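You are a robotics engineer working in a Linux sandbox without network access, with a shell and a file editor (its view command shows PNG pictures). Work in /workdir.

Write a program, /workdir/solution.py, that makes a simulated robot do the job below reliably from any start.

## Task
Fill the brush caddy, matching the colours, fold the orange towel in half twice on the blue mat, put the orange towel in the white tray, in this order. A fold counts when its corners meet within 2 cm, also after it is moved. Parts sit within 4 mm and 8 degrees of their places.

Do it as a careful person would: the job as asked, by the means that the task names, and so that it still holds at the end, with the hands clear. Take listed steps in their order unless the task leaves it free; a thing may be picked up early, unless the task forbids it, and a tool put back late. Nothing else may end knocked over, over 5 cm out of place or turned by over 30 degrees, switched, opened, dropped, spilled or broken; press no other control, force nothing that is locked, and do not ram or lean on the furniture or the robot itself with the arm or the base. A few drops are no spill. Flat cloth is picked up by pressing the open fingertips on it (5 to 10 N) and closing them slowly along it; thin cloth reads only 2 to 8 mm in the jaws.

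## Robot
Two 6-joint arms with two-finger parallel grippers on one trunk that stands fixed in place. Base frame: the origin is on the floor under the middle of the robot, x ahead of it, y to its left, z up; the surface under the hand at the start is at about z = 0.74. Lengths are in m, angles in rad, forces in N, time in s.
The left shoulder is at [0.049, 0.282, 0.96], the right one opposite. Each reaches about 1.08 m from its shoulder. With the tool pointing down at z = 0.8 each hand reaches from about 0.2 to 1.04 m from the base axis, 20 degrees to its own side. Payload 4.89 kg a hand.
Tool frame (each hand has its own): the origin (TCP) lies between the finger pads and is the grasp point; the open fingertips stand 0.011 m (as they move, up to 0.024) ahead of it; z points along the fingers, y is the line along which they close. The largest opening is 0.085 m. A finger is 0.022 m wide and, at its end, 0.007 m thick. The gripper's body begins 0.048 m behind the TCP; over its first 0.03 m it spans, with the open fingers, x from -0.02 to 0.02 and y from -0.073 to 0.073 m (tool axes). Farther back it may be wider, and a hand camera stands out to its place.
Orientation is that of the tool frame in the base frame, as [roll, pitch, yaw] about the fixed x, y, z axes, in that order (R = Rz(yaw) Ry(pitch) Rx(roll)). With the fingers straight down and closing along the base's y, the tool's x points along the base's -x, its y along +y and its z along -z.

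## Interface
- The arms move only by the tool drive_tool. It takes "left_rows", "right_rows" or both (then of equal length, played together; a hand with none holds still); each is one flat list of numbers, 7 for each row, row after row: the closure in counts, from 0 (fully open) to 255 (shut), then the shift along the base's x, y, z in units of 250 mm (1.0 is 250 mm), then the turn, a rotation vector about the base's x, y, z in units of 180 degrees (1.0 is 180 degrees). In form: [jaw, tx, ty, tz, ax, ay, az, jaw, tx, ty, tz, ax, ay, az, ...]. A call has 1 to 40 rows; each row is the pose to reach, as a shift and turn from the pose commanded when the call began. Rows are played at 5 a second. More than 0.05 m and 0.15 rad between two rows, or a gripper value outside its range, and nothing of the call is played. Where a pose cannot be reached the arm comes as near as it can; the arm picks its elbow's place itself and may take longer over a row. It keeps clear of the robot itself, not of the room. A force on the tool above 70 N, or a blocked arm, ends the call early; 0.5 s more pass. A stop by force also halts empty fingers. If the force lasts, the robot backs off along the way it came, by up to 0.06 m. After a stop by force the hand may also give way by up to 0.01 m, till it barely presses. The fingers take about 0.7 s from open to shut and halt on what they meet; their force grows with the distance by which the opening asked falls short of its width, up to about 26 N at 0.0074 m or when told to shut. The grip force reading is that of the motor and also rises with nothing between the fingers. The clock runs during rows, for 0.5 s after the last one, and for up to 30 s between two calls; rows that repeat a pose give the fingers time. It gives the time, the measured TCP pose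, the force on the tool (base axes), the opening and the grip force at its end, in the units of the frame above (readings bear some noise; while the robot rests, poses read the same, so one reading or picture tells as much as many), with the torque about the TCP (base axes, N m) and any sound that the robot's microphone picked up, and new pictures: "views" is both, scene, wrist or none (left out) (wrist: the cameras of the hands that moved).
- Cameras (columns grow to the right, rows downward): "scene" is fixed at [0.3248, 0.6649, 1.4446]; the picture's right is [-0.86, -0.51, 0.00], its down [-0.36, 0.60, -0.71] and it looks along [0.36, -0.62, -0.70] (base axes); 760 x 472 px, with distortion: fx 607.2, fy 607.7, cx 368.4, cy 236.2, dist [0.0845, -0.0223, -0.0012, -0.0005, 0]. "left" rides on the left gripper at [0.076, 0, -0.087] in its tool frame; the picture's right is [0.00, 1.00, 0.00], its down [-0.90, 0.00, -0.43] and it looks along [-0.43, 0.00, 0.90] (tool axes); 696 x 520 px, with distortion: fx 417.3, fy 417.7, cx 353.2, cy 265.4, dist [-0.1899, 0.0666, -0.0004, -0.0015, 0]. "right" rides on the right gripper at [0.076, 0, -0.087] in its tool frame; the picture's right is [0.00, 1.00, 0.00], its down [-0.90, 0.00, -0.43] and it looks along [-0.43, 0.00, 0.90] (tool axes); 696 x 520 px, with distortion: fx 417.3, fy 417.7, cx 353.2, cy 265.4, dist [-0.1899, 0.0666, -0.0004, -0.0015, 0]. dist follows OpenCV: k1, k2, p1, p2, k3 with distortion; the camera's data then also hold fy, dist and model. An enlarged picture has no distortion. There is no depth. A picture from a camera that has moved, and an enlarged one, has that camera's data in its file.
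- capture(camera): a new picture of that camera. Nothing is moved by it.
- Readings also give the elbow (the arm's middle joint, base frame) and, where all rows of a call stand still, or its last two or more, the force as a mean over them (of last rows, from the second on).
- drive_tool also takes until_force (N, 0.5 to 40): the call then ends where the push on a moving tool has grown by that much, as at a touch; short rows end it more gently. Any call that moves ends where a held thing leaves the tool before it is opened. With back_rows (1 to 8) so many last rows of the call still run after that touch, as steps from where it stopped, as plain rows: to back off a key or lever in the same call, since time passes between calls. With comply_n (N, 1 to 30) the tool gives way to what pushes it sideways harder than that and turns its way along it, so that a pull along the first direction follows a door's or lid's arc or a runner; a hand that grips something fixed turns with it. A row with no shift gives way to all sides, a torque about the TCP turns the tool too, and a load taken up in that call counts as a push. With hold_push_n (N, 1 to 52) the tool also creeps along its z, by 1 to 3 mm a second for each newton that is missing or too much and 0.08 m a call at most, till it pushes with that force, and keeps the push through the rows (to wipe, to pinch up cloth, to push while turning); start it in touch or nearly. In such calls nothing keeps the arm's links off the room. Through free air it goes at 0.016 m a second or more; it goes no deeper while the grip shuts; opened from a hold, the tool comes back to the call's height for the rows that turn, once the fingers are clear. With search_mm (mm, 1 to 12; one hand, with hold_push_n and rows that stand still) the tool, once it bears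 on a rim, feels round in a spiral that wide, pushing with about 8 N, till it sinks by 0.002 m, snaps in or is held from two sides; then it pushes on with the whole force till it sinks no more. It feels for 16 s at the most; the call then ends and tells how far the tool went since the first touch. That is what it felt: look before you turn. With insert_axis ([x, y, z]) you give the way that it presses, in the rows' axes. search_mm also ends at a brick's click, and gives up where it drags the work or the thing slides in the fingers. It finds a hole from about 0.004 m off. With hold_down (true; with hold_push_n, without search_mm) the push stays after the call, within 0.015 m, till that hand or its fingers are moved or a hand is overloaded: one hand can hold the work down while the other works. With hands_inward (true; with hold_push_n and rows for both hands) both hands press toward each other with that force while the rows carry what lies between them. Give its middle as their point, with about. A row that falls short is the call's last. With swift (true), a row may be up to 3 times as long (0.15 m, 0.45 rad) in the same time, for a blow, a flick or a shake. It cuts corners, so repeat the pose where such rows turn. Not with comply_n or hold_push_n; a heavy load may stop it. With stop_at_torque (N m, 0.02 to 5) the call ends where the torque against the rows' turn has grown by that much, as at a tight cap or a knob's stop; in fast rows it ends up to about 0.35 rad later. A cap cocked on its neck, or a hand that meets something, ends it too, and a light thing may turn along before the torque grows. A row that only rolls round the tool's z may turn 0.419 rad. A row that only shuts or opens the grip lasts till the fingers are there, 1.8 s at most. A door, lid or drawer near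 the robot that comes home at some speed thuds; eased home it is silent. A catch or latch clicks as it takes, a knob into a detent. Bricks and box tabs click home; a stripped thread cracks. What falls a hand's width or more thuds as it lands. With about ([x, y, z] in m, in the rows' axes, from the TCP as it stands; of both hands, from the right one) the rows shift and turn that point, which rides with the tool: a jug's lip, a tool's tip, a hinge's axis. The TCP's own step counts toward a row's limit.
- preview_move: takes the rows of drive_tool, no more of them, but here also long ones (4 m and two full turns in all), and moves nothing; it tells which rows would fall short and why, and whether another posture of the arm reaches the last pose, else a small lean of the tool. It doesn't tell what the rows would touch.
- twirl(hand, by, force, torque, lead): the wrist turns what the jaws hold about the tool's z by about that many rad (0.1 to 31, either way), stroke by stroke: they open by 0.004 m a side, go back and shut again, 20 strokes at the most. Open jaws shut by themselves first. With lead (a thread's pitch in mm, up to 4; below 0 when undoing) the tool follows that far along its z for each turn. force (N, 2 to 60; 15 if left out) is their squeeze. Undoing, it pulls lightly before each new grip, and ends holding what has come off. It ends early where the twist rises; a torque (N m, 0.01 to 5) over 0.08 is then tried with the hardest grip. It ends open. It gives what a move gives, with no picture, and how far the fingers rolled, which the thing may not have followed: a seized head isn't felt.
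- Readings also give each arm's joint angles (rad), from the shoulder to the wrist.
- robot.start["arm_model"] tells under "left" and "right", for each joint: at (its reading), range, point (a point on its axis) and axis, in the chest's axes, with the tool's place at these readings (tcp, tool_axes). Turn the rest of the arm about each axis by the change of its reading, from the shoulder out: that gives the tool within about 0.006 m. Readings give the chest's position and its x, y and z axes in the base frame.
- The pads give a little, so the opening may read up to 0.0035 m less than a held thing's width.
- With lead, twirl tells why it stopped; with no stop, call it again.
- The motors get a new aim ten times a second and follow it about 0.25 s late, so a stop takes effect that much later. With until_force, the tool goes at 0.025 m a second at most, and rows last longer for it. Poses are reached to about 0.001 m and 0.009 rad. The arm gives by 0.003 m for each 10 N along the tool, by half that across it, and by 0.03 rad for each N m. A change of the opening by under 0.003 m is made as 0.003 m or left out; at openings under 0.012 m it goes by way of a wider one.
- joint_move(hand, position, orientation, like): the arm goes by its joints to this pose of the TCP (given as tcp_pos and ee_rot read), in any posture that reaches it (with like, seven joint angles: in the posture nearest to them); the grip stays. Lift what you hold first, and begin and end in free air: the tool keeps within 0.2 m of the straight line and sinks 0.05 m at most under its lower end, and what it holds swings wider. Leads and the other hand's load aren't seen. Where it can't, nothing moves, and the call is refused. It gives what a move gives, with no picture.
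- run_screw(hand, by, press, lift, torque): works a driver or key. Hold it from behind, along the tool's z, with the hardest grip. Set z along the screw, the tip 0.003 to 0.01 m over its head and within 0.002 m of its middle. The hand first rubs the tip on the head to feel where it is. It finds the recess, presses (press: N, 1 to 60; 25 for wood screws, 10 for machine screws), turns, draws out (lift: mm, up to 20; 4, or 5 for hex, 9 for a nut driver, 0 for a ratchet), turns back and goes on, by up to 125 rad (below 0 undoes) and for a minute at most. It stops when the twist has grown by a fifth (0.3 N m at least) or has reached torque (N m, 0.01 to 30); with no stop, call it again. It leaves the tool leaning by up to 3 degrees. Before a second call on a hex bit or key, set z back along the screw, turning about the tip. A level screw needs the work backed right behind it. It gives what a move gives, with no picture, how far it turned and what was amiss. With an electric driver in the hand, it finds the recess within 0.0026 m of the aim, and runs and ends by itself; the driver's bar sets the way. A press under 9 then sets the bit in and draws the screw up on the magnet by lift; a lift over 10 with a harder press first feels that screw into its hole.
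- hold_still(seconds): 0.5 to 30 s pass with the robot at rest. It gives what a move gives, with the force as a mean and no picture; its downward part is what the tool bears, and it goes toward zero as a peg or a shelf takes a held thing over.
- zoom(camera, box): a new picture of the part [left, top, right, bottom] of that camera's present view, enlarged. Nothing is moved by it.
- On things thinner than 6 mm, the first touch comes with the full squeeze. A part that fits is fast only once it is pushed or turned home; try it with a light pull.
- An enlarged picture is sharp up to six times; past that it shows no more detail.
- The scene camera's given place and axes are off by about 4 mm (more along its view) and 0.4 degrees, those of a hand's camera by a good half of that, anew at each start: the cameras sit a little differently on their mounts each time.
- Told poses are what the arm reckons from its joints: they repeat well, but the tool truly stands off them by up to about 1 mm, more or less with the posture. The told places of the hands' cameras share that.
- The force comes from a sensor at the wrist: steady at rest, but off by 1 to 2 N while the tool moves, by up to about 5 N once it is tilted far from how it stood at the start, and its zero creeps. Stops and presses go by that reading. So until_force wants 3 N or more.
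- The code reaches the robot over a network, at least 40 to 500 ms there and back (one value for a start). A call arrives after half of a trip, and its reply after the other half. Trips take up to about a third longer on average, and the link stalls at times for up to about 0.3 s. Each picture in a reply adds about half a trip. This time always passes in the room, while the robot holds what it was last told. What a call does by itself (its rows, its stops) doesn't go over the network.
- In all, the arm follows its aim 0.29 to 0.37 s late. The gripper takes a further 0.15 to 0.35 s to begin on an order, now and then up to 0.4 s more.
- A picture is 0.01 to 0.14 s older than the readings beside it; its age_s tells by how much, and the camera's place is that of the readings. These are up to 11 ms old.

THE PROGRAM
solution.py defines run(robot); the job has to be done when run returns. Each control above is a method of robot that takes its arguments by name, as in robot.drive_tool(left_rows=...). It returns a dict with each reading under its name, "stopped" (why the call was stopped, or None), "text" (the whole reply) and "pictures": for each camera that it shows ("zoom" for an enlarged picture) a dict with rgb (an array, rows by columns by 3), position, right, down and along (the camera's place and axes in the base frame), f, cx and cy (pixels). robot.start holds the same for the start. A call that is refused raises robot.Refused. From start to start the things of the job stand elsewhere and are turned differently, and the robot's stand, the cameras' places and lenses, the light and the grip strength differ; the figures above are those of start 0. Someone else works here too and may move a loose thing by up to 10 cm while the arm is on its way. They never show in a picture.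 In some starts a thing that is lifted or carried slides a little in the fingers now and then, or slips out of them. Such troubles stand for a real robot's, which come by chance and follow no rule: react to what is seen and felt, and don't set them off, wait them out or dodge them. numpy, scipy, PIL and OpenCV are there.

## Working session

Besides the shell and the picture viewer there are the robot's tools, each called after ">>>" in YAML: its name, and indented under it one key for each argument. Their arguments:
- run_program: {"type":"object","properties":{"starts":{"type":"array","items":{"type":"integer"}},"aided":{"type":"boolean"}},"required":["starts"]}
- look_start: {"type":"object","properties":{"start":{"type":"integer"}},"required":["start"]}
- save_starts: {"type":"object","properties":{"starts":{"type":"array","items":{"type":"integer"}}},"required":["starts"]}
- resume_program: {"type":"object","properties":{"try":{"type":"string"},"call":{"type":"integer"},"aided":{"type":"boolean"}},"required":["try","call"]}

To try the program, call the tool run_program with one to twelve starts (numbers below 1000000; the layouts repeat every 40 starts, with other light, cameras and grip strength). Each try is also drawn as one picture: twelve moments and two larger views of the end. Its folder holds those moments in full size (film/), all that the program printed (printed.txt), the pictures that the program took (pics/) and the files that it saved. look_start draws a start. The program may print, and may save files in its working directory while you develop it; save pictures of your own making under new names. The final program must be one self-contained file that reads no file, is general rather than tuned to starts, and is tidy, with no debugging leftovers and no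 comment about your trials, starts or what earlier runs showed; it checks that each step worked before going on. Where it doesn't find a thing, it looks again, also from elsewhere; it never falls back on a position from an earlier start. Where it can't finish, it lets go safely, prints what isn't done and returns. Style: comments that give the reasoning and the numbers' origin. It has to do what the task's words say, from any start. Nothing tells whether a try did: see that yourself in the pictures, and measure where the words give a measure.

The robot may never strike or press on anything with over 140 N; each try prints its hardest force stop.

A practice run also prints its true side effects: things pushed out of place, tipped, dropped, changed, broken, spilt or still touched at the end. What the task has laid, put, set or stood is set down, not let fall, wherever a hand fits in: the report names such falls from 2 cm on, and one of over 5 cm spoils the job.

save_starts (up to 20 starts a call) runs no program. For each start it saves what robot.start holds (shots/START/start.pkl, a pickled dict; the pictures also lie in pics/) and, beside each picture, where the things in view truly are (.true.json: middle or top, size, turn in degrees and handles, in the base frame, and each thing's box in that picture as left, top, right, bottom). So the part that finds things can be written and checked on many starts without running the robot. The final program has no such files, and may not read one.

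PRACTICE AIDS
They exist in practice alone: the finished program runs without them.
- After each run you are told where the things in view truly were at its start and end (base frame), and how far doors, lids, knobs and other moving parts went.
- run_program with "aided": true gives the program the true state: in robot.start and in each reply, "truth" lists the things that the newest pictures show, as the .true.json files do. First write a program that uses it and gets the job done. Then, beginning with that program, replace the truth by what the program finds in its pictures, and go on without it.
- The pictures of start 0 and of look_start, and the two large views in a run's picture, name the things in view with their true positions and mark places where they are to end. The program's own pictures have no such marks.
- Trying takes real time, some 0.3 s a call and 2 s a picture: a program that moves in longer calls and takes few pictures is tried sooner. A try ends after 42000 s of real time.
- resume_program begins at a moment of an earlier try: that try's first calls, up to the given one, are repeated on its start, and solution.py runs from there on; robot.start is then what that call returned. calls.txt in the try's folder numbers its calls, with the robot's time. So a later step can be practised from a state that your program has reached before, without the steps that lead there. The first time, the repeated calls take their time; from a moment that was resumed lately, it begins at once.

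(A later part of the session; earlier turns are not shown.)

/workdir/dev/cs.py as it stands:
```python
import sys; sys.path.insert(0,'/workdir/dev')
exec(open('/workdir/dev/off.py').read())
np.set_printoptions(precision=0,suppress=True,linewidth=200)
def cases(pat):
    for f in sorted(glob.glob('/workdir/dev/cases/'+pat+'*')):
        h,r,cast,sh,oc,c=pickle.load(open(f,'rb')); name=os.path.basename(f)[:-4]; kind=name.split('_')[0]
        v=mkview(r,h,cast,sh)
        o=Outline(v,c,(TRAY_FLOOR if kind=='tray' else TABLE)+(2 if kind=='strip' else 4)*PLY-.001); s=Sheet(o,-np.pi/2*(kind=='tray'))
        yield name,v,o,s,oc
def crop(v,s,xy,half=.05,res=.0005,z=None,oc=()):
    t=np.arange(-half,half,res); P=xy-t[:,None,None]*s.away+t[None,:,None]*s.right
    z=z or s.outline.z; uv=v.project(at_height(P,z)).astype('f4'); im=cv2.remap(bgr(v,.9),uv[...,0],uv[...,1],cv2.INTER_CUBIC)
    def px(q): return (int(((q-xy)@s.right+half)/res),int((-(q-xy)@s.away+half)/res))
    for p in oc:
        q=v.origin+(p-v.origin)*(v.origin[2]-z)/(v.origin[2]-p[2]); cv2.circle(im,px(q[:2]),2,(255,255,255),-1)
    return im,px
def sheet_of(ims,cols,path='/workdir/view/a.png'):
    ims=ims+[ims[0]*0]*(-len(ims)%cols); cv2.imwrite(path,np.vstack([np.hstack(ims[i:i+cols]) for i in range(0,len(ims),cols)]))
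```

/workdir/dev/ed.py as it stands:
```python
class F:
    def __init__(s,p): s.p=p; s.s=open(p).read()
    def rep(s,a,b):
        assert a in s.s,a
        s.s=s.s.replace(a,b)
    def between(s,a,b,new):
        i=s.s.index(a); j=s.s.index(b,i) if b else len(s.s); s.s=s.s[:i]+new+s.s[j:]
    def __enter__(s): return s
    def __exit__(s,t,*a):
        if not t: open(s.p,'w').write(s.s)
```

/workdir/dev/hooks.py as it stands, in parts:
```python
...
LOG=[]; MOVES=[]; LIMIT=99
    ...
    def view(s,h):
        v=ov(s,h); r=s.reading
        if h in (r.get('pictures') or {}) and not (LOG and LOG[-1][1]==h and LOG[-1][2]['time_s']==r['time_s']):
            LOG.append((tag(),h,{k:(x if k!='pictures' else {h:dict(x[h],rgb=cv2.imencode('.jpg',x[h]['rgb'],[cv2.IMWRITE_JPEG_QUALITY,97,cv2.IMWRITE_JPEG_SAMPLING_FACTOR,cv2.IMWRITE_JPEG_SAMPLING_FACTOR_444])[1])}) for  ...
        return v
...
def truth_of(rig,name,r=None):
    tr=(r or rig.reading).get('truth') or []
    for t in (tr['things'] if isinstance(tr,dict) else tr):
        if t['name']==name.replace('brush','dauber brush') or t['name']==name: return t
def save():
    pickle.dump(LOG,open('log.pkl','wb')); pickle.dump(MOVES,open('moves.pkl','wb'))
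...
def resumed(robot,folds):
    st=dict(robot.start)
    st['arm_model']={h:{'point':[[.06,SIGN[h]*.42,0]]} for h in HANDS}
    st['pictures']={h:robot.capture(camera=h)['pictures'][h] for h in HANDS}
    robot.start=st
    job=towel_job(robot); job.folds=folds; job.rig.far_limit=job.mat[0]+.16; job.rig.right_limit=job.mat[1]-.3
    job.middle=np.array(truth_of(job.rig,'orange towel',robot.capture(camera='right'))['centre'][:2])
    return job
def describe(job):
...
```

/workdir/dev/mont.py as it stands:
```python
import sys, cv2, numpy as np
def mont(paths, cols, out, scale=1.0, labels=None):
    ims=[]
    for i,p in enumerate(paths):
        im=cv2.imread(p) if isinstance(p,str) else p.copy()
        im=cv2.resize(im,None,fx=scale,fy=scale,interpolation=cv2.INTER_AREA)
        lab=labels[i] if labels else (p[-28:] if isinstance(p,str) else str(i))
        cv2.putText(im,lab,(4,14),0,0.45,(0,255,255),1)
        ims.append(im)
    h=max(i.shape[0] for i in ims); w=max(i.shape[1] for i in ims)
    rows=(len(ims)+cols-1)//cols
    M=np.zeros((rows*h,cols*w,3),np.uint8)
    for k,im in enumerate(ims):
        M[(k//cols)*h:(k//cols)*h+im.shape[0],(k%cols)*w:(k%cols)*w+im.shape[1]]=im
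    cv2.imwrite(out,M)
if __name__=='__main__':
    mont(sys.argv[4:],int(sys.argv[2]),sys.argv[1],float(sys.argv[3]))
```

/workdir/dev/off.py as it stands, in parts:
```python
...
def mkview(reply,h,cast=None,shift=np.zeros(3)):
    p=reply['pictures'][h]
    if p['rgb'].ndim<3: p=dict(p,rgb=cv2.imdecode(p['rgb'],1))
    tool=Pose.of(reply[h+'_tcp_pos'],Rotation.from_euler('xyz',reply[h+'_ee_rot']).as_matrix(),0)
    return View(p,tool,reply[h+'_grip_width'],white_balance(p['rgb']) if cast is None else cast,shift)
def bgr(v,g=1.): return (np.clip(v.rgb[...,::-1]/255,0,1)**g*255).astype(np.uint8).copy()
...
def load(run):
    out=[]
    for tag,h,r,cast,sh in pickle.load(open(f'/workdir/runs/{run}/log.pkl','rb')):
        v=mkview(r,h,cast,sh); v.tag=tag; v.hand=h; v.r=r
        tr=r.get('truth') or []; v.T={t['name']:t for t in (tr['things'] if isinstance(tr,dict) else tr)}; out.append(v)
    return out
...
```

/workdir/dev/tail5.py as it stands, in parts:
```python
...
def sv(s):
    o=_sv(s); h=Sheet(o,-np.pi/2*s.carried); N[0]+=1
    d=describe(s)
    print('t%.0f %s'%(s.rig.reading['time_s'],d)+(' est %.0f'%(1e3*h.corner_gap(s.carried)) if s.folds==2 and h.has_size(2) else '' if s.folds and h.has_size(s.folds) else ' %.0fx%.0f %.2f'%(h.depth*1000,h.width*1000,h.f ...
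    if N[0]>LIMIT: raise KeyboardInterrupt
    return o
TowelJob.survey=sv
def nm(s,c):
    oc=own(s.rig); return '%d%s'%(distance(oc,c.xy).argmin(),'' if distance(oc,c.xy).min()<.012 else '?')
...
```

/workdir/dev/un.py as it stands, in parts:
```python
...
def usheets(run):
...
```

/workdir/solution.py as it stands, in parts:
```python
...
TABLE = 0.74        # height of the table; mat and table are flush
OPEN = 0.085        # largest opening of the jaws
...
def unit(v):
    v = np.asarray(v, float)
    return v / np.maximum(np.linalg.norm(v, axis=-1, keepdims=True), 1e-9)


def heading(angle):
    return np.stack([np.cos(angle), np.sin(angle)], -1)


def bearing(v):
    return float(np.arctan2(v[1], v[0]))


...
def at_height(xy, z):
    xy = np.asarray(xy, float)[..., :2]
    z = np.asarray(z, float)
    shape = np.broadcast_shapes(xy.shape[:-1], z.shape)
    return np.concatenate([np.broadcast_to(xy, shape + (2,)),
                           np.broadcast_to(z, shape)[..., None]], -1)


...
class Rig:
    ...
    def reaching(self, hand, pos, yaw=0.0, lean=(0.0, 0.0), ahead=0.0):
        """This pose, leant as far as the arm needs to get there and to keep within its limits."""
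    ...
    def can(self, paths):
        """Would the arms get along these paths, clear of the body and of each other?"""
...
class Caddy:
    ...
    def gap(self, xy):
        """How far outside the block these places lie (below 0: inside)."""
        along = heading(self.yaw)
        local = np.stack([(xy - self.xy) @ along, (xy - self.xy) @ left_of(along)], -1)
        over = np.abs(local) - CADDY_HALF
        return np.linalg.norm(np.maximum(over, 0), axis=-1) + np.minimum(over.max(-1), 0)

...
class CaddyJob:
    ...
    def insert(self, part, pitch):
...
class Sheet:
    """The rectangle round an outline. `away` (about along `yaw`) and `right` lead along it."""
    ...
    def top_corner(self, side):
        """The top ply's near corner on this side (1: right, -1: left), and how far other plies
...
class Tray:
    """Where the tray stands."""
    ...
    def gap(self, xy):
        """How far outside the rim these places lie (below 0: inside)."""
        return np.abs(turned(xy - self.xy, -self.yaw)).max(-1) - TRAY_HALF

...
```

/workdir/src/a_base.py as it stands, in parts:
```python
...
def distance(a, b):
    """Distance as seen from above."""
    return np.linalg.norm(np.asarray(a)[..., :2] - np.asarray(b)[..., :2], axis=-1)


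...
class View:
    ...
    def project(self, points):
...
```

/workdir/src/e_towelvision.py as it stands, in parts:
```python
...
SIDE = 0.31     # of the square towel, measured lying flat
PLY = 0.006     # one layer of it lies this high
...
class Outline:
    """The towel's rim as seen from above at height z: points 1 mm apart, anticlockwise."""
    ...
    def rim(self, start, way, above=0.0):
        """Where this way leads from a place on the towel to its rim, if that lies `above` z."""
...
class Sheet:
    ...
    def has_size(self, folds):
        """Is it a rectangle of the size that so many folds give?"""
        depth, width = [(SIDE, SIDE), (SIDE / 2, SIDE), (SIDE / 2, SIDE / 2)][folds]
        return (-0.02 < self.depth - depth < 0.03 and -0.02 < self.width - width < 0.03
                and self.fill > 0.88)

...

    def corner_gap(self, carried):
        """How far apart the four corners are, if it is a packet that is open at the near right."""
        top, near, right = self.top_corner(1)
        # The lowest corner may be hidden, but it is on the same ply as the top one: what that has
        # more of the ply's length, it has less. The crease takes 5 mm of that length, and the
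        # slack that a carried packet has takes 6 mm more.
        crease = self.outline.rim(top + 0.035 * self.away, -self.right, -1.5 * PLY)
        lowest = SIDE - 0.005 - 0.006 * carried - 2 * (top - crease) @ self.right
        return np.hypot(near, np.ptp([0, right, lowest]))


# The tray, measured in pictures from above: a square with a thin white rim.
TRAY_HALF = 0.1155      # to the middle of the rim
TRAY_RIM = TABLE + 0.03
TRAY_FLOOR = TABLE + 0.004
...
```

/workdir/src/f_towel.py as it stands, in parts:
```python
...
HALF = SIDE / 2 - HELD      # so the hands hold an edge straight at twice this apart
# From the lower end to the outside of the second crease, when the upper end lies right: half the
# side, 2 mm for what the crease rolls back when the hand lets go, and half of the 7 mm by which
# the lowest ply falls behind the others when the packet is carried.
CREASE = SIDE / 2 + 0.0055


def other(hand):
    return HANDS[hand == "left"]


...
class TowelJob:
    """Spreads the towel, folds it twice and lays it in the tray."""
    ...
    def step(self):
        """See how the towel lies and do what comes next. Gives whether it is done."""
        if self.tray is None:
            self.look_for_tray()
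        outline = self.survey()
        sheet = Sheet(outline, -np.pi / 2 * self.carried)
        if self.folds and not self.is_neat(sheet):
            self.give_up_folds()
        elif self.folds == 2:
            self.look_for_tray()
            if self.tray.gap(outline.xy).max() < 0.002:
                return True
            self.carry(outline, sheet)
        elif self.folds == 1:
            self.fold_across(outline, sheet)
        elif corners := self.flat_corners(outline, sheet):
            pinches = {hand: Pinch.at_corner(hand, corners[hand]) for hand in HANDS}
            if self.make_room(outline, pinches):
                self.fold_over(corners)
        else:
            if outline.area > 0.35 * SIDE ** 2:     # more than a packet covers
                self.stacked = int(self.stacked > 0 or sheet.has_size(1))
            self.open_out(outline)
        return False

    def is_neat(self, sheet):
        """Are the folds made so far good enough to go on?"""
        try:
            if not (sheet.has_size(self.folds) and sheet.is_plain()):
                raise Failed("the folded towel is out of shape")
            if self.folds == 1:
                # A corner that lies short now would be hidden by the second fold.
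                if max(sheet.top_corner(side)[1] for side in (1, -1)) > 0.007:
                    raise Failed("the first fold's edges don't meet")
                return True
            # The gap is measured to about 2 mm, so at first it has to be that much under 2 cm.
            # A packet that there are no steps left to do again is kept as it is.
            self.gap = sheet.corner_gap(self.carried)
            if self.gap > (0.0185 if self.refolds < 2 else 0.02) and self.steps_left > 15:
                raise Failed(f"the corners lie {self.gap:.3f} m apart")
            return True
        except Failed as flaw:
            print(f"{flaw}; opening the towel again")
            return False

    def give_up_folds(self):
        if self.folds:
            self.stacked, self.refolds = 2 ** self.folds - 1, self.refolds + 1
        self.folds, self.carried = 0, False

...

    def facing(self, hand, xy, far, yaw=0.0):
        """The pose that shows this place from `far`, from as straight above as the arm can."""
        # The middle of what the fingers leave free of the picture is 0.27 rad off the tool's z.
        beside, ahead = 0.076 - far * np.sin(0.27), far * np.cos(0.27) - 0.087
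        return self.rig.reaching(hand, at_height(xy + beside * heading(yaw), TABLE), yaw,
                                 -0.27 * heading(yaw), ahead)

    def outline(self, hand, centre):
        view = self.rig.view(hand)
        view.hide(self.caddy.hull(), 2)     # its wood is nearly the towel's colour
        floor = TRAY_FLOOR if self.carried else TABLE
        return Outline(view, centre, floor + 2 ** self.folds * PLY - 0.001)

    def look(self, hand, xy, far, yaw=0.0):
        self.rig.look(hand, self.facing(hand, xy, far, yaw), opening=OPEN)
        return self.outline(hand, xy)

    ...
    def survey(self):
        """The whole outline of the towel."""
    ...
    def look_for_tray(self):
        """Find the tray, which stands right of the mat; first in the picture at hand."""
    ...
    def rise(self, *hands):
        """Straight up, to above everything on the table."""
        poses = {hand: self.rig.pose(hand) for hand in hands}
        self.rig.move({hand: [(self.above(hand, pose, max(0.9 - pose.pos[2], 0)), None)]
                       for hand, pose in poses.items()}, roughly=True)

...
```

>>> resume_program:
  try: "069_start127"
  call: 149
  aided: true

```text
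start 127: the program ran to its end; ended at 381 s after 18 calls; force stops 0; side effects: none; picture: runs/073_start127/film.png
truly, at the start (base frame, m): brush caddy middle [0.658, 0.347, 0.758], turned 98.0 degrees; red dauber brush middle [0.688, 0.149, 0.784], turned -83.0 degrees; green dauber brush middle [0.503, 0.163, 0.784], turned 52.0 degrees; yellow dauber brush middle [0.509, 0.389, 0.784], turned 51.0 degrees; black dauber brush middle [0.595, 0.15, 0.784], turned -165.0 degrees; teal bottle middle [0.843, 0.237, 0.79], turned 169.0 degrees; purple bottle middle [0.496, 0.312, 0.79], turned 159.0 degrees; orange towel middle [0.76, -0.109, 0.759], its own corners [[0.7, -0.013, 0.743], [0.682, -0.129, 0.743], [0.77, -0.256, 0.743], [0.749, -0.024, 0.775]], 30% lying open; blue mat top [0.695, -0.08, 0.74], turned 90.0 degrees; tray top [0.655, -0.43, 0.744], turned -90.0 degrees
truly, at the end (base frame, m): brush caddy middle [0.657, 0.348, 0.758], turned 98.0 degrees; red dauber brush middle [0.692, 0.296, 0.792], turned -70.0 degrees; green dauber brush middle [0.684, 0.352, 0.792], turned 24.0 degrees; yellow dauber brush middle [0.676, 0.407, 0.792], turned -33.0 degrees; black dauber brush middle [0.629, 0.344, 0.792], turned -134.0 degrees; teal bottle middle [0.637, 0.289, 0.798], turned 147.0 degrees; purple bottle middle [0.62, 0.4, 0.798], turned 136.0 degrees; orange towel middle [0.62, -0.169, 0.751], its own corners [[0.547, -0.227, 0.765], [0.546, -0.24, 0.765], [0.537, -0.238, 0.746], [0.534, -0.229, 0.743]], 26% lying open; blue mat top [0.695, -0.08, 0.74], turned 90.0 degrees; white tray middle [0.655, -0.43, 0.755], turned -90.0 degrees
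-0.600855827344022
0 off [[13, 12, 3], [2, -11, -9], [22, 22, 3]] 0.30359619442880725
```

>>> resume_program:
  try: "069_start127"
  call: 149
  aided: true

```text
start 127: the program ran to its end; ended at 381 s after 18 calls; force stops 0; side effects: none; picture: runs/074_start127/film.png
truly, at the start (base frame, m): brush caddy middle [0.658, 0.347, 0.758], turned 98.0 degrees; red dauber brush middle [0.688, 0.149, 0.784], turned -83.0 degrees; green dauber brush middle [0.503, 0.163, 0.784], turned 52.0 degrees; yellow dauber brush middle [0.509, 0.389, 0.784], turned 51.0 degrees; black dauber brush middle [0.595, 0.15, 0.784], turned -165.0 degrees; teal bottle middle [0.843, 0.237, 0.79], turned 169.0 degrees; purple bottle middle [0.496, 0.312, 0.79], turned 159.0 degrees; orange towel middle [0.76, -0.109, 0.759], its own corners [[0.7, -0.013, 0.743], [0.682, -0.129, 0.743], [0.77, -0.256, 0.743], [0.749, -0.024, 0.775]], 30% lying open; blue mat top [0.695, -0.08, 0.74], turned 90.0 degrees; tray top [0.655, -0.43, 0.744], turned -90.0 degrees
truly, at the end (base frame, m): brush caddy middle [0.657, 0.348, 0.758], turned 98.0 degrees; red dauber brush middle [0.692, 0.296, 0.792], turned -70.0 degrees; green dauber brush middle [0.684, 0.352, 0.792], turned 24.0 degrees; yellow dauber brush middle [0.676, 0.407, 0.792], turned -33.0 degrees; black dauber brush middle [0.629, 0.344, 0.792], turned -134.0 degrees; teal bottle middle [0.637, 0.289, 0.798], turned 147.0 degrees; purple bottle middle [0.62, 0.4, 0.798], turned 136.0 degrees; orange towel middle [0.618, -0.165, 0.751], its own corners [[0.548, -0.231, 0.766], [0.548, -0.244, 0.763], [0.545, -0.243, 0.745], [0.546, -0.232, 0.743]], 26% lying open; blue mat top [0.695, -0.08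, 0.74], turned 90.0 degrees; white tray middle [0.655, -0.43, 0.755], turned -90.0 degrees
0.2945935789953402
1 off [[2, 2, -1], [1, -12, -11], [23, 20, 2]] 0.30357378619703607
```

>>> resume_program:
  try: "069_start127"
  call: 149
  aided: true

```text
start 127: the program ran to its end; ended at 381 s after 18 calls; force stops 0; side effects: none; picture: runs/075_start127/film.png
truly, at the start (base frame, m): brush caddy middle [0.658, 0.347, 0.758], turned 98.0 degrees; red dauber brush middle [0.688, 0.149, 0.784], turned -83.0 degrees; green dauber brush middle [0.503, 0.163, 0.784], turned 52.0 degrees; yellow dauber brush middle [0.509, 0.389, 0.784], turned 51.0 degrees; black dauber brush middle [0.595, 0.15, 0.784], turned -165.0 degrees; teal bottle middle [0.843, 0.237, 0.79], turned 169.0 degrees; purple bottle middle [0.496, 0.312, 0.79], turned 159.0 degrees; orange towel middle [0.76, -0.109, 0.759], its own corners [[0.7, -0.013, 0.743], [0.682, -0.129, 0.743], [0.77, -0.256, 0.743], [0.749, -0.024, 0.775]], 30% lying open; blue mat top [0.695, -0.08, 0.74], turned 90.0 degrees; tray top [0.655, -0.43, 0.744], turned -90.0 degrees
truly, at the end (base frame, m): brush caddy middle [0.657, 0.348, 0.758], turned 98.0 degrees; red dauber brush middle [0.692, 0.296, 0.792], turned -70.0 degrees; green dauber brush middle [0.684, 0.352, 0.792], turned 24.0 degrees; yellow dauber brush middle [0.676, 0.407, 0.792], turned -33.0 degrees; black dauber brush middle [0.629, 0.344, 0.792], turned -134.0 degrees; teal bottle middle [0.637, 0.289, 0.798], turned 147.0 degrees; purple bottle middle [0.62, 0.4, 0.798], turned 136.0 degrees; orange towel middle [0.616, -0.169, 0.751], its own corners [[0.547, -0.23, 0.764], [0.548, -0.245, 0.763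], [0.536, -0.244, 0.746], [0.535, -0.234, 0.743]], 27% lying open; blue mat top [0.695, -0.08, 0.74], turned 90.0 degrees; white tray middle [0.655, -0.43, 0.755], turned -90.0 degrees
-0.5075897197575292
2 off [[12, 13, 1], [4, -11, -10], [21, 20, 3]] 0.3035920040039342
```

```bash
cd /workdir && python3 - <<'E'
import sys; sys.path.insert(0,'dev')
from ed import F
with F('src/f_towel.py') as f:
    f.rep('''    def facing(self, hand, xy, far, yaw=0.0):
        """The pose that shows this place from `far`, from as straight above as the arm can."""''','''    def facing(self, hand, xy, far, yaw=0.0, slant=0.0):
        """The pose that shows this place from `far`: from above, or at a slant along `yaw`."""''')
    f.rep("-0.27 * heading(yaw), ahead)","(slant - 0.27) * heading(yaw), ahead)")
    f.rep('''    def look(self, hand, xy, far, yaw=0.0):
        self.rig.look(hand, self.facing(hand, xy, far, yaw), opening=OPEN)''','''    def look(self, hand, xy, far, yaw=0.0, slant=0.0):
        self.rig.look(hand, self.facing(hand, xy, far, yaw, slant), opening=OPEN)''')
E
cat > dev/x14.py <<'E'
def run(robot):
    job=resumed(robot,2); rig=job.rig
    job.tray=Tray(job.mat+[-.04,-.35],0); job.carried=job.tray.gap(job.middle)<0
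    try:
        outline=job.survey(); sheet=Sheet(outline,-np.pi/2*job.carried)
        top=sheet.top_corner(1)[0]; inward=unit(sheet.away-sheet.right)
        for far,yaw,sl in ((.22,bearing(inward),0),(.22,bearing(inward),.8),(.22,bearing(sheet.away),.75),(.22,bearing(-sheet.right),.75)):
            o=job.look('right',top,far,yaw,sl); print(o.view.origin-at_height(top,TABLE))
    finally: save()
E
cat src/*.py dev/hooks.py dev/x14.py > solution.py; for r in 070_start218 070_start219 068_start127 068_start142 068_start158; do tail -n1 runs/$r/calls.txt | cut -c1-60; done
```

```text
269 600.5 s drive_tool
411 962.7 s drive_tool
373 880.2 s drive_tool
348 843.4 s drive_tool
494 1365.4 s drive_tool
```

>>> resume_program:
  try: "070_start218"
  call: 269
  aided: true

```text
start 218: the program ran to its end; ended at 613 s after 10 calls; force stops 0; side effects: none; picture: runs/076_start218/film.png
truly, at the start (base frame, m): brush caddy middle [0.551, 0.066, 0.758], turned -11.0 degrees; red dauber brush middle [0.253, 0.104, 0.784], turned -151.0 degrees; green dauber brush middle [0.349, -0.036, 0.784], turned 87.0 degrees; yellow dauber brush middle [0.509, -0.052, 0.784], turned 176.0 degrees; black dauber brush middle [0.273, 0.017, 0.784], turned 76.0 degrees; teal bottle middle [0.288, -0.065, 0.79], turned 22.0 degrees; purple bottle middle [0.392, 0.109, 0.79], turned 157.0 degrees; orange towel middle [0.511, -0.35, 0.761], its own corners [[0.439, -0.264, 0.743], [0.442, -0.385, 0.743], [0.545, -0.486, 0.743], [0.47, -0.297, 0.789]], 27% lying open; blue mat top [0.445, -0.33, 0.74], turned 90.0 degrees; tray top [0.405, -0.68, 0.744], turned -90.0 degrees; white tray middle [0.405, -0.68, 0.755], turned -90.0 degrees
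truly, at the end (base frame, m): brush caddy middle [0.552, 0.066, 0.758], turned -11.0 degrees; red dauber brush middle [0.491, 0.049, 0.792], turned -134.0 degrees; green dauber brush middle [0.547, 0.038, 0.792], turned 60.0 degrees; yellow dauber brush middle [0.601, 0.028, 0.792], turned -173.0 degrees; black dauber brush middle [0.557, 0.094, 0.792], turned 41.0 degrees; teal bottle middle [0.502, 0.104, 0.798], turned 34.0 degrees; purple bottle middle [0.612, 0.084, 0.798], turned 146.0 degrees; orange towel middle [0.405, -0.679, 0.757], its own corners [[0.339, -0.602, 0.757], [0.333, -0.607, 0.748], [0.343, -0.62, 0.748], [0.34, -0.6, 0.766]], 26% lying open; blue mat top [0.445, -0.33, 0.74], turned 90.0 degrees; tray top [0.405, -0.68, 0.744], turned -90.0 degrees; white tray middle [0.405, -0.68, 0.755], turned -90.0 degrees
[-0.002  0.033  0.219]
[-0.061  0.094  0.183]
[0.011 0.147 0.152]
[-0.123 -0.005  0.175]
```

>>> resume_program:
  try: "070_start219"
  call: 411
  aided: true

```text
start 219: the program ran to its end; ended at 978 s after 10 calls; force stops 0; side effects: none; picture: runs/077_start219/film.png
truly, at the start (base frame, m): brush caddy middle [0.954, 0.263, 0.758], turned -68.0 degrees; red dauber brush middle [0.818, 0.292, 0.784], turned -59.0 degrees; green dauber brush middle [0.653, 0.427, 0.784], turned -142.0 degrees; yellow dauber brush middle [0.579, 0.403, 0.784], turned 146.0 degrees; black dauber brush middle [0.584, 0.178, 0.784], turned -13.0 degrees; teal bottle middle [0.661, 0.302, 0.79], turned -35.0 degrees; purple bottle middle [0.568, 0.121, 0.79], turned 54.0 degrees; orange towel middle [0.828, -0.055, 0.759], its own corners [[0.791, 0.052, 0.743], [0.748, -0.054, 0.743], [0.788, -0.191,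 0.743], [0.848, 0.03, 0.769]], 30% lying open; blue mat top [0.795, -0.08, 0.74], turned 90.0 degrees; tray top [0.755, -0.43, 0.744], turned -90.0 degrees
truly, at the end (base frame, m): brush caddy middle [0.954, 0.263, 0.758], turned -68.0 degrees; red dauber brush middle [0.907, 0.303, 0.792], turned -57.0 degrees; green dauber brush middle [0.928, 0.251, 0.792], turned 177.0 degrees; yellow dauber brush middle [0.949, 0.2, 0.792], turned 94.0 degrees; black dauber brush middle [0.98, 0.273, 0.792], turned 95.0 degrees; teal bottle middle [0.958, 0.326, 0.798], turned -47.0 degrees; purple bottle middle [1.003, 0.221, 0.798], turned 130.0 degrees; orange towel middle [0.75, -0.426, 0.756], its own corners [[0.678, -0.35, 0.747], [0.688, -0.347, 0.77], [0.673, -0.355, 0.757], [0.667, -0.357, 0.748]], 27% lying open; blue mat top [0.795, -0.08, 0.74], turned 90.0 degrees; tray top [0.755, -0.43, 0.744], turned -90.0 degrees; white tray middle [0.755, -0.43, 0.755], turned -90.0 degrees
[0.003 0.03  0.223]
[-0.108  0.112  0.147]
[0.001 0.149 0.154]
[-0.148  0.003  0.156]
```

```bash
cd /workdir && cat dev/off.py | head -30; cat > dev/s51.py <<'E'
exec(open('/workdir/dev/cs.py').read())
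ims=[]
for run in sys.argv[1:]:
    L=pickle.load(open(f'runs/{run}/log.pkl','rb'))
    for tag,h,r,cast,sh in L[-4:]:
        v=mkview(r,h,cast,sh); T={t['name']:t for t in (r['truth']['things'] if isinstance(r['truth'],dict) else r['truth'])}
        oc=np.array(T['orange towel']['own_corners']); c=v.project(oc.mean(0)); R=70; k=400/(2*R)
        im=cv2.resize(cv2.getRectSubPix(bgr(v,.9),(2*R,2*R),tuple(map(float,c))),(400,400),interpolation=cv2.INTER_CUBIC)
        o=Outline(v,oc.mean(0)[:2],TRAY_FLOOR)
        for p in v.project(at_height(o.xy[::2],o.z)): cv2.circle(im,tuple(((p-c+R)*k).astype(int)),1,(0,255,0),-1)
        for p in v.project(oc): cv2.circle(im,tuple(((p-c+R)*k).astype(int)),2,(255,255,255),-1)
        ims.append(im)
sheet_of(ims,4)
E
python3 dev/s51.py 076_start218 077_start219
```

```text
import sys,glob,pickle,json,time
sys.path.insert(0,'/workdir/dev')
from geo import truth,start
from mont import mont
import os
for f in sorted(glob.glob('/workdir/src/*.py')): exec(compile(open(f).read(),f,'exec'))
np.set_printoptions(precision=4,suppress=True,linewidth=200)
def mkview(reply,h,cast=None,shift=np.zeros(3)):
    p=reply['pictures'][h]
    if p['rgb'].ndim<3: p=dict(p,rgb=cv2.imdecode(p['rgb'],1))
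    tool=Pose.of(reply[h+'_tcp_pos'],Rotation.from_euler('xyz',reply[h+'_ee_rot']).as_matrix(),0)
    return View(p,tool,reply[h+'_grip_width'],white_balance(p['rgb']) if cast is None else cast,shift)
def bgr(v,g=1.): return (np.clip(v.rgb[...,::-1]/255,0,1)**g*255).astype(np.uint8).copy()
def calview(reply,h,cast=None):
    v=mkview(reply,h,cast); sh,sure=camera_shift(v); v=mkview(reply,h,cast,sh); v.sh=sh; v.sure=sure; return v
def tname(p): return p.name.replace('brush','dauber brush')
def load(run):
    out=[]
    for tag,h,r,cast,sh in pickle.load(open(f'/workdir/runs/{run}/log.pkl','rb')):
        v=mkview(r,h,cast,sh); v.tag=tag; v.hand=h; v.r=r
        tr=r.get('truth') or []; v.T={t['name']:t for t in (tr['things'] if isinstance(tr,dict) else tr)}; out.append(v)
    return out
def shade(v,g=.8):
    im=bgr(v,g); im[v.free<.5]=im[v.free<.5]//2+np.array([40,0,40],np.uint8); return im
def top(v,c,half,res,z=TABLE+.005,g=.8):
    G=Grid(np.array(c),half,res); uv=v.project(at_height(G.xy,z)).astype('f4')
    return cv2.remap(bgr(v,g),uv[...,0],uv[...,1],cv2.INTER_CUBIC),G
def gpx(G,xy): return tuple(map(int,((np.array(xy[:2])-G.xy[0,0])/G.step)[::-1].round()))
def annot(v,c=None,half=.18,res=.001,cands=True):
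    T=v.T.get('orange towel'); c=T['centre'] if c is None else c
```

View /workdir/view/a.png

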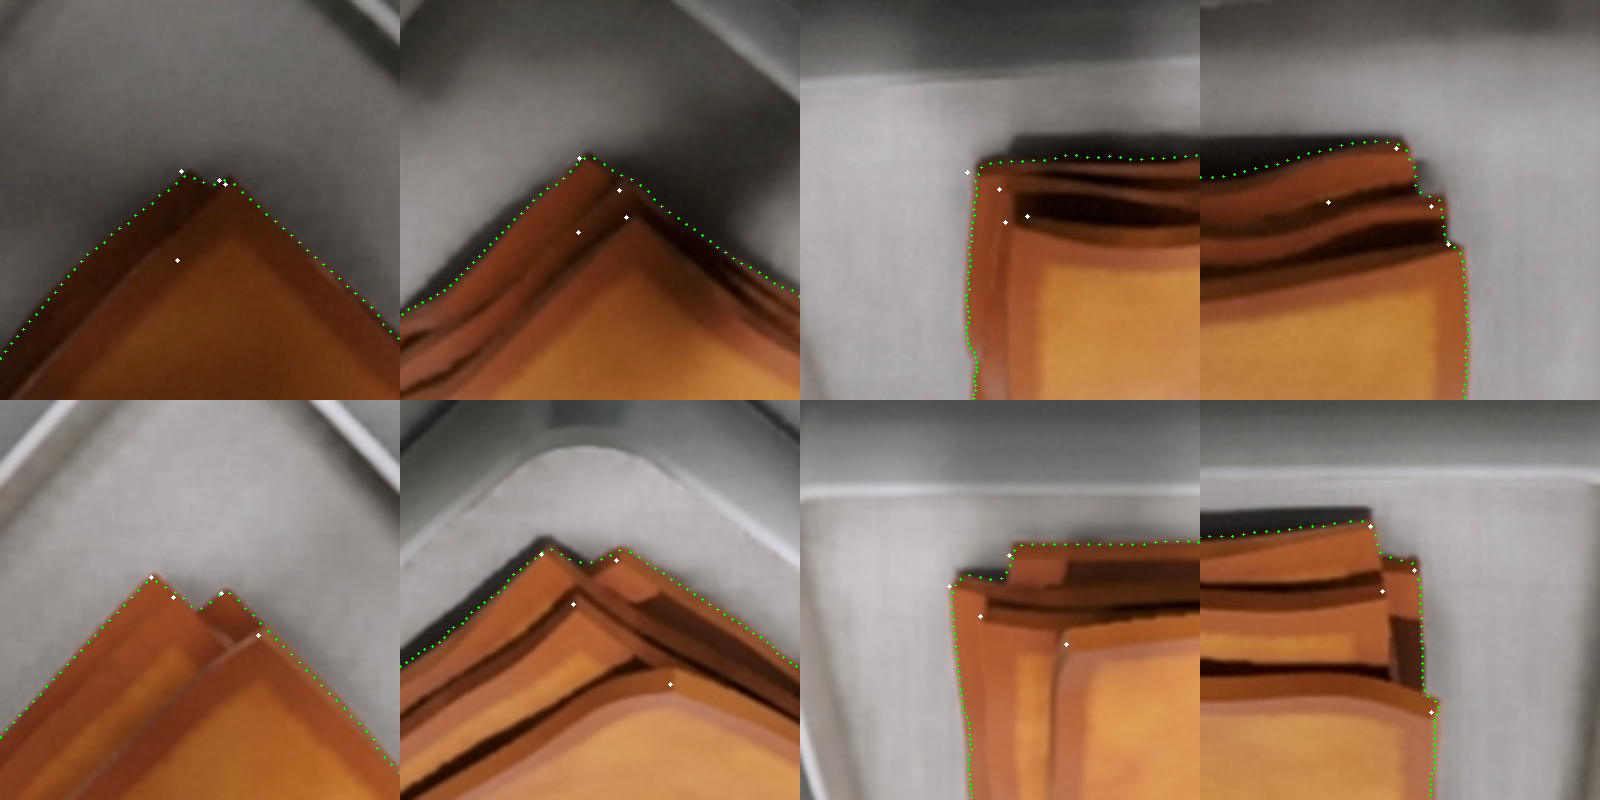

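```bash
cd /workdir && python3 dev/s43.py 068 069; cat > dev/s52.py <<'E'
exec(open('/workdir/dev/un.py').read())
R=[]
def D(o,s,side):
    top,near,out=s.top_corner(side); return top,near,(o.rim(top-side*.035*s.right,s.away)-top)@s.away
for name,v,o,s,oc in cases('strip'):
    try:
        row=[]
        for side in (1,-1):
            top,near,d=D(o,s,side); i=np.argsort(distance(oc,top))[:2]; lo,up=sorted(i,key=lambda j:oc[j,2])
            if distance(oc[lo],top)<distance(oc[up],top)-.003: lo,up=up,lo
            row+=[(oc[up,:2]-oc[lo,:2])@s.away,near,d]
        R.append(row)
    except Failed as x: print(name,x)
R=1e3*np.array(R); print(R[np.argsort(R[:,0])][:,:3].T); print(R[np.argsort(R[:,3])][:,3:].T)
for run in sorted(glob.glob('runs/070*')):
    for kind,n,v,o,s in usheets(run[5:]):
        if kind=='strip':
            try: print(run[-3:],n,1e3*np.array([D(o,s,sd)[2] for sd in (1,-1)]),end='; ')
            except Failed: pass
E
python3 dev/s52.py
```

```text
strip_069_127_0947 a corner of the towel is tucked under
strip_069_142_0668 a corner of the towel is tucked under
[[ -7.  -3.  -3.  -2.  -2.  -2.  -1.  -1.  -1.  -0.  -0.   0.   1.   1.   1.   2.   2.   2.   2.   3.   3.   3.   3.   4.   5.   5.   5.   5.   6.  13.]
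 [  0.   0.  -0.  -0.  -0.   1.   1.   0.  -0.   1.   0.  -0.  -0.  -0.   1.   0.  -1.   0.  -0.   1.  -0.   0.   1.   1.   2.   0.   1.   2.   3.  12.]
 [ 79.  79. 156.  79.   3.  80. 156. 157.  79. 154.  79. 156.  79.  79.  78.  79.  79. 156.  79. 154.  77.  78. 152. 152. 152.  78. 155. 153. 144. 145.]]
[[-13.  -7.  -6.  -5.  -5.  -5.  -4.  -4.  -4.  -4.  -3.  -3.  -3.  -2.  -2.  -2.  -2.  -1.   0.   0.   1.   1.   1.   2.   2.   2.   2.   3.   3.   8.]
 [ -1.   0.  -1.  -1.  -0.   0.   0.   0.  -0.   1.  -0.   0.  -0.  -0.  -0.  -1.   1.  -0.  -0.   0.   1.  -0.   1.   0.   0.   0.   3.   0.   0.  10.]
 [ 78.  79.   3.  79.  80.  79.  78. 157. 157. 157.  80.  78.  79.  80.  80. 154. 154.  80.  78. 154. 153. 156. 154.   1.  77.  79. 153.  78. 153. 148.]]
200 201 [153.  78.]; 200 208 [153. 153.]; 200 286 [152.  78.]; 203 171 [ 78. 155.]; 205 161 [78. 79.]; 211 190 [80. 77.]; 216 170 [78. 79.]; 218 157 [78. 80.]; 218 278 [78. 79.]; 219 158 [77. 79.]; 219 429 [151. 152.]; 221 166 [79. 79.]; 221 173 [79. 78.]; 222 220 [ 78. 154.]; 222 380 [152.   3.]; 231 208 [80.  3.]; 
```

```bash
cd /workdir && sed -i 's/o.rim(top-side\*.035\*s.right,s.away)/o.rim(top-side*.025*s.right+.13*s.away,s.away)/' dev/s52.py && python3 dev/s52.py
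```

```text
strip_069_127_0947 a corner of the towel is tucked under
strip_069_142_0668 a corner of the towel is tucked under
[[ -7.  -3.  -3.  -2.  -2.  -2.  -1.  -1.  -1.  -0.  -0.   0.   1.   1.   1.   2.   2.   2.   2.   3.   3.   3.   3.   4.   5.   5.   5.   5.   6.  13.]
 [  0.   0.  -0.  -0.  -0.   1.   1.   0.  -0.   1.   0.  -0.  -0.  -0.   1.   0.  -1.   0.  -0.   1.  -0.   0.   1.   1.   2.   0.   1.   2.   3.  12.]
 [157. 156. 157. 158. 157. 157. 157. 158. 156. 155. 156. 156. 156. 156. 155. 156. 155. 156. 157. 154. 155. 154. 153. 152. 153. 156. 155. 153. 146. 145.]]
[[-13.  -7.  -6.  -5.  -5.  -5.  -4.  -4.  -4.  -4.  -3.  -3.  -3.  -2.  -2.  -2.  -2.  -1.   0.   0.   1.   1.   1.   2.   2.   2.   2.   3.   3.   8.]
 [ -1.   0.  -1.  -1.  -0.   0.   0.   0.  -0.   1.  -0.   0.  -0.  -0.  -0.  -1.   1.  -0.  -0.   0.   1.  -0.   1.   0.   0.   0.   3.   0.   0.  10.]
 [155. 155. 157. 156. 156. 157. 155. 157. 157. 157. 155. 156. 156. 157. 157. 154. 154. 157. 155. 154. 152. 157. 154. 155. 153. 156. 153. 155. 153. 147.]]
200 201 [153. 155.]; 200 208 [154. 154.]; 200 286 [153. 154.]; 203 171 [155. 156.]; 205 161 [154. 156.]; 211 190 [157. 153.]; 216 170 [154. 157.]; 218 157 [155. 157.]; 218 278 [155. 156.]; 219 158 [153. 156.]; 219 429 [151. 152.]; 221 166 [155. 155.]; 221 173 [156. 155.]; 222 220 [156. 154.]; 222 380 [152. 159.]; 231 208 [157. 156.]; 
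```

```bash
cd /workdir && cp -r src src_bak6 && python3 - <<'E'
import sys; sys.path.insert(0,'dev')
from ed import F
with F('src/f_towel.py') as f:
    f.rep('''    def facing(self, hand, xy, far, yaw=0.0, slant=0.0):
        """The pose that shows this place from `far`: from above, or at a slant along `yaw`."""''','''    def facing(self, hand, xy, far, yaw=0.0):
        """The pose that shows this place from `far`, from as straight above as the arm can."""''')
    f.rep("(slant - 0.27) * heading(yaw), ahead)","-0.27 * heading(yaw), ahead)")
    f.rep('''    def look(self, hand, xy, far, yaw=0.0, slant=0.0):
        self.rig.look(hand, self.facing(hand, xy, far, yaw, slant), opening=OPEN)''','''    def look(self, hand, xy, far, yaw=0.0):
        self.rig.look(hand, self.facing(hand, xy, far, yaw), opening=OPEN)''')
    f.rep("self.gap = sheet.corner_gap(self.carried)","self.gap = pdist(self.packet_corners(sheet)).max()")
    f.rep('''        if self.tray is None:
            self.look_for_tray()
        outline = self.survey()
''','''        if self.tray is None:
            self.look_for_tray()
        outline = self.survey()
        if self.folds == 2:
            self.look_for_tray()
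''')
    f.rep('''        elif self.folds == 2:
            self.look_for_tray()
''','''        elif self.folds == 2:
''')
    f.rep('''    def give_up_folds(self):''','''    def packet_corners(self, sheet):
        """The four corners, from the top down, of a packet that is open at its near right."""
        top, _, second = sheet.top_corner(1)
        # Seen from outside at 45 degrees, the upper two corners no longer hide the third.
        inward = unit(sheet.away - sheet.right)
        beside = at_height(top - 0.08 * inward, TABLE + 0.07)
        view = self.rig.look("right", self.rig.reaching("right", beside, bearing(inward)))
        self.rise("right")
        rim = Outline(view, top, self.floor() + 0.003, half=0.08).xy
        third = rim[np.argmax(rim @ (1.3 * sheet.right - sheet.away))]
        # The lowest one stays hidden. The inner ply of a carried packet stands out by 2 cm in
        # all, and by 9 mm or more at its lower end.
        lowest = third - max(0.02 - second, 0.009) * sheet.right
        return [top, top + second * sheet.right, third, lowest]

    def give_up_folds(self):''')
    f.rep('''        floor = TRAY_FLOOR if self.carried else TABLE
        return Outline(view, centre, floor + 2 ** self.folds * PLY - 0.001)
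''','''        return Outline(view, centre, self.floor() + 2 ** self.folds * PLY - 0.001)

    def floor(self):
        return TRAY_FLOOR if self.carried else TABLE
''')
    f.between("# From the lower end to the outside of the second crease","\n\ndef other(hand)",'''# From the lower end to the outside of the second crease, when the upper end lies right: half the
# side, and half of the 8 mm by which the lowest ply falls behind when the packet is carried.
CREASE = SIDE / 2 + 0.004
''')
    f.rep("pdist(self","spatial.distance.pdist(self")
with F('src/e_towelvision.py') as f:
    f.between("\n    def corner_gap(self, carried):","\n\n# The tray, measured","")
E
sed -n 1,14p src/f_towel.py; grep -n -B8 -A3 "The tray, measured" src/e_towelvision.py; cat dev/ed.py
python3 - <<'E'
import sys; sys.path.insert(0,'/workdir/dev')
from ed import F
with F('/workdir/dev/tail5.py') as f:
    f.rep("(' est %.0f'%(1e3*h.corner_gap(s.carried)) if s.folds==2 and h.has_size(2) else '' if","('' if")
    f.rep("    d=describe(s)\n","    d=describe(s) if s.folds<2 else 'f2'\n")
    f.rep("def nm(s,c):","""_pc=TowelJob.packet_corners
def pc(s,h):
    e=np.array(_pc(s,h)); oc=np.array(truth_of(s.rig,'orange towel',LOG[-1][2])['own_corners']); t=(oc[:,2]-.5*distance(oc,e[0])).argmax()
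    nb=sorted([(t+1)%4,(t-1)%4],key=lambda i:-oc[i,2]); oc=oc[[t,nb[0],(t+2)%4,nb[1]],:2]; M=1e3*np.array([h.away,h.right]).T
    P=lambda a:' '.join('%d,%d'%tuple(v) for v in ((a[1:]-a[0])@M).round())
    print('%s true %s max %.0f est %s max %.0f'%('TRAY' if s.carried else 'mat',P(oc),1e3*spatial.distance.pdist(oc).max(),P(e),1e3*spatial.distance.pdist(e).max()),end=' | ')
    return e
TowelJob.packet_corners=pc
def nm(s,c):""")
E
cd /workdir; cat src/*.py dev/hooks.py dev/tail5.py > solution.py; python3 -c "import solution"
```

```text
# ---------------------------------------------------------------- folding the towel

SHUT_TIP = tip_ahead(0)
HELD = 0.027    # a pinched corner is held this far inside both its edges
HALF = SIDE / 2 - HELD      # so the hands hold an edge straight at twice this apart
# From the lower end to the outside of the second crease, when the upper end lies right: half the
# side, and half of the 8 mm by which the lowest ply falls behind when the packet is carried.
CREASE = SIDE / 2 + 0.004


def other(hand):
    return HANDS[hand == "left"]


174-        for way, beside in 2 * ways:
175-            top = top + (outline.top_edge(inside(way, beside), way) - 0.04) * way
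176-        if min(hem_step(outline, top, -way, -beside, 0.03) for way, beside in ways) < 0.06:
177-            raise Failed("a corner of the towel is tucked under")
178-        return top, *((outline.rim(inside(way, beside), way, -PLY) - top) @ way
179-                      for way, beside in ways)
180-
181-
182:# The tray, measured in pictures from above: a square with a thin white rim.
183-TRAY_HALF = 0.1155      # to the middle of the rim
184-TRAY_RIM = TABLE + 0.03
185-TRAY_FLOOR = TABLE + 0.004
class F:
    def __init__(s,p): s.p=p; s.s=open(p).read()
    def rep(s,a,b):
        assert a in s.s,a
        s.s=s.s.replace(a,b)
    def between(s,a,b,new):
        i=s.s.index(a); j=s.s.index(b,i) if b else len(s.s); s.s=s.s[:i]+new+s.s[j:]
    def __enter__(s): return s
    def __exit__(s,t,*a):
        if not t: open(s.p,'w').write(s.s)
```

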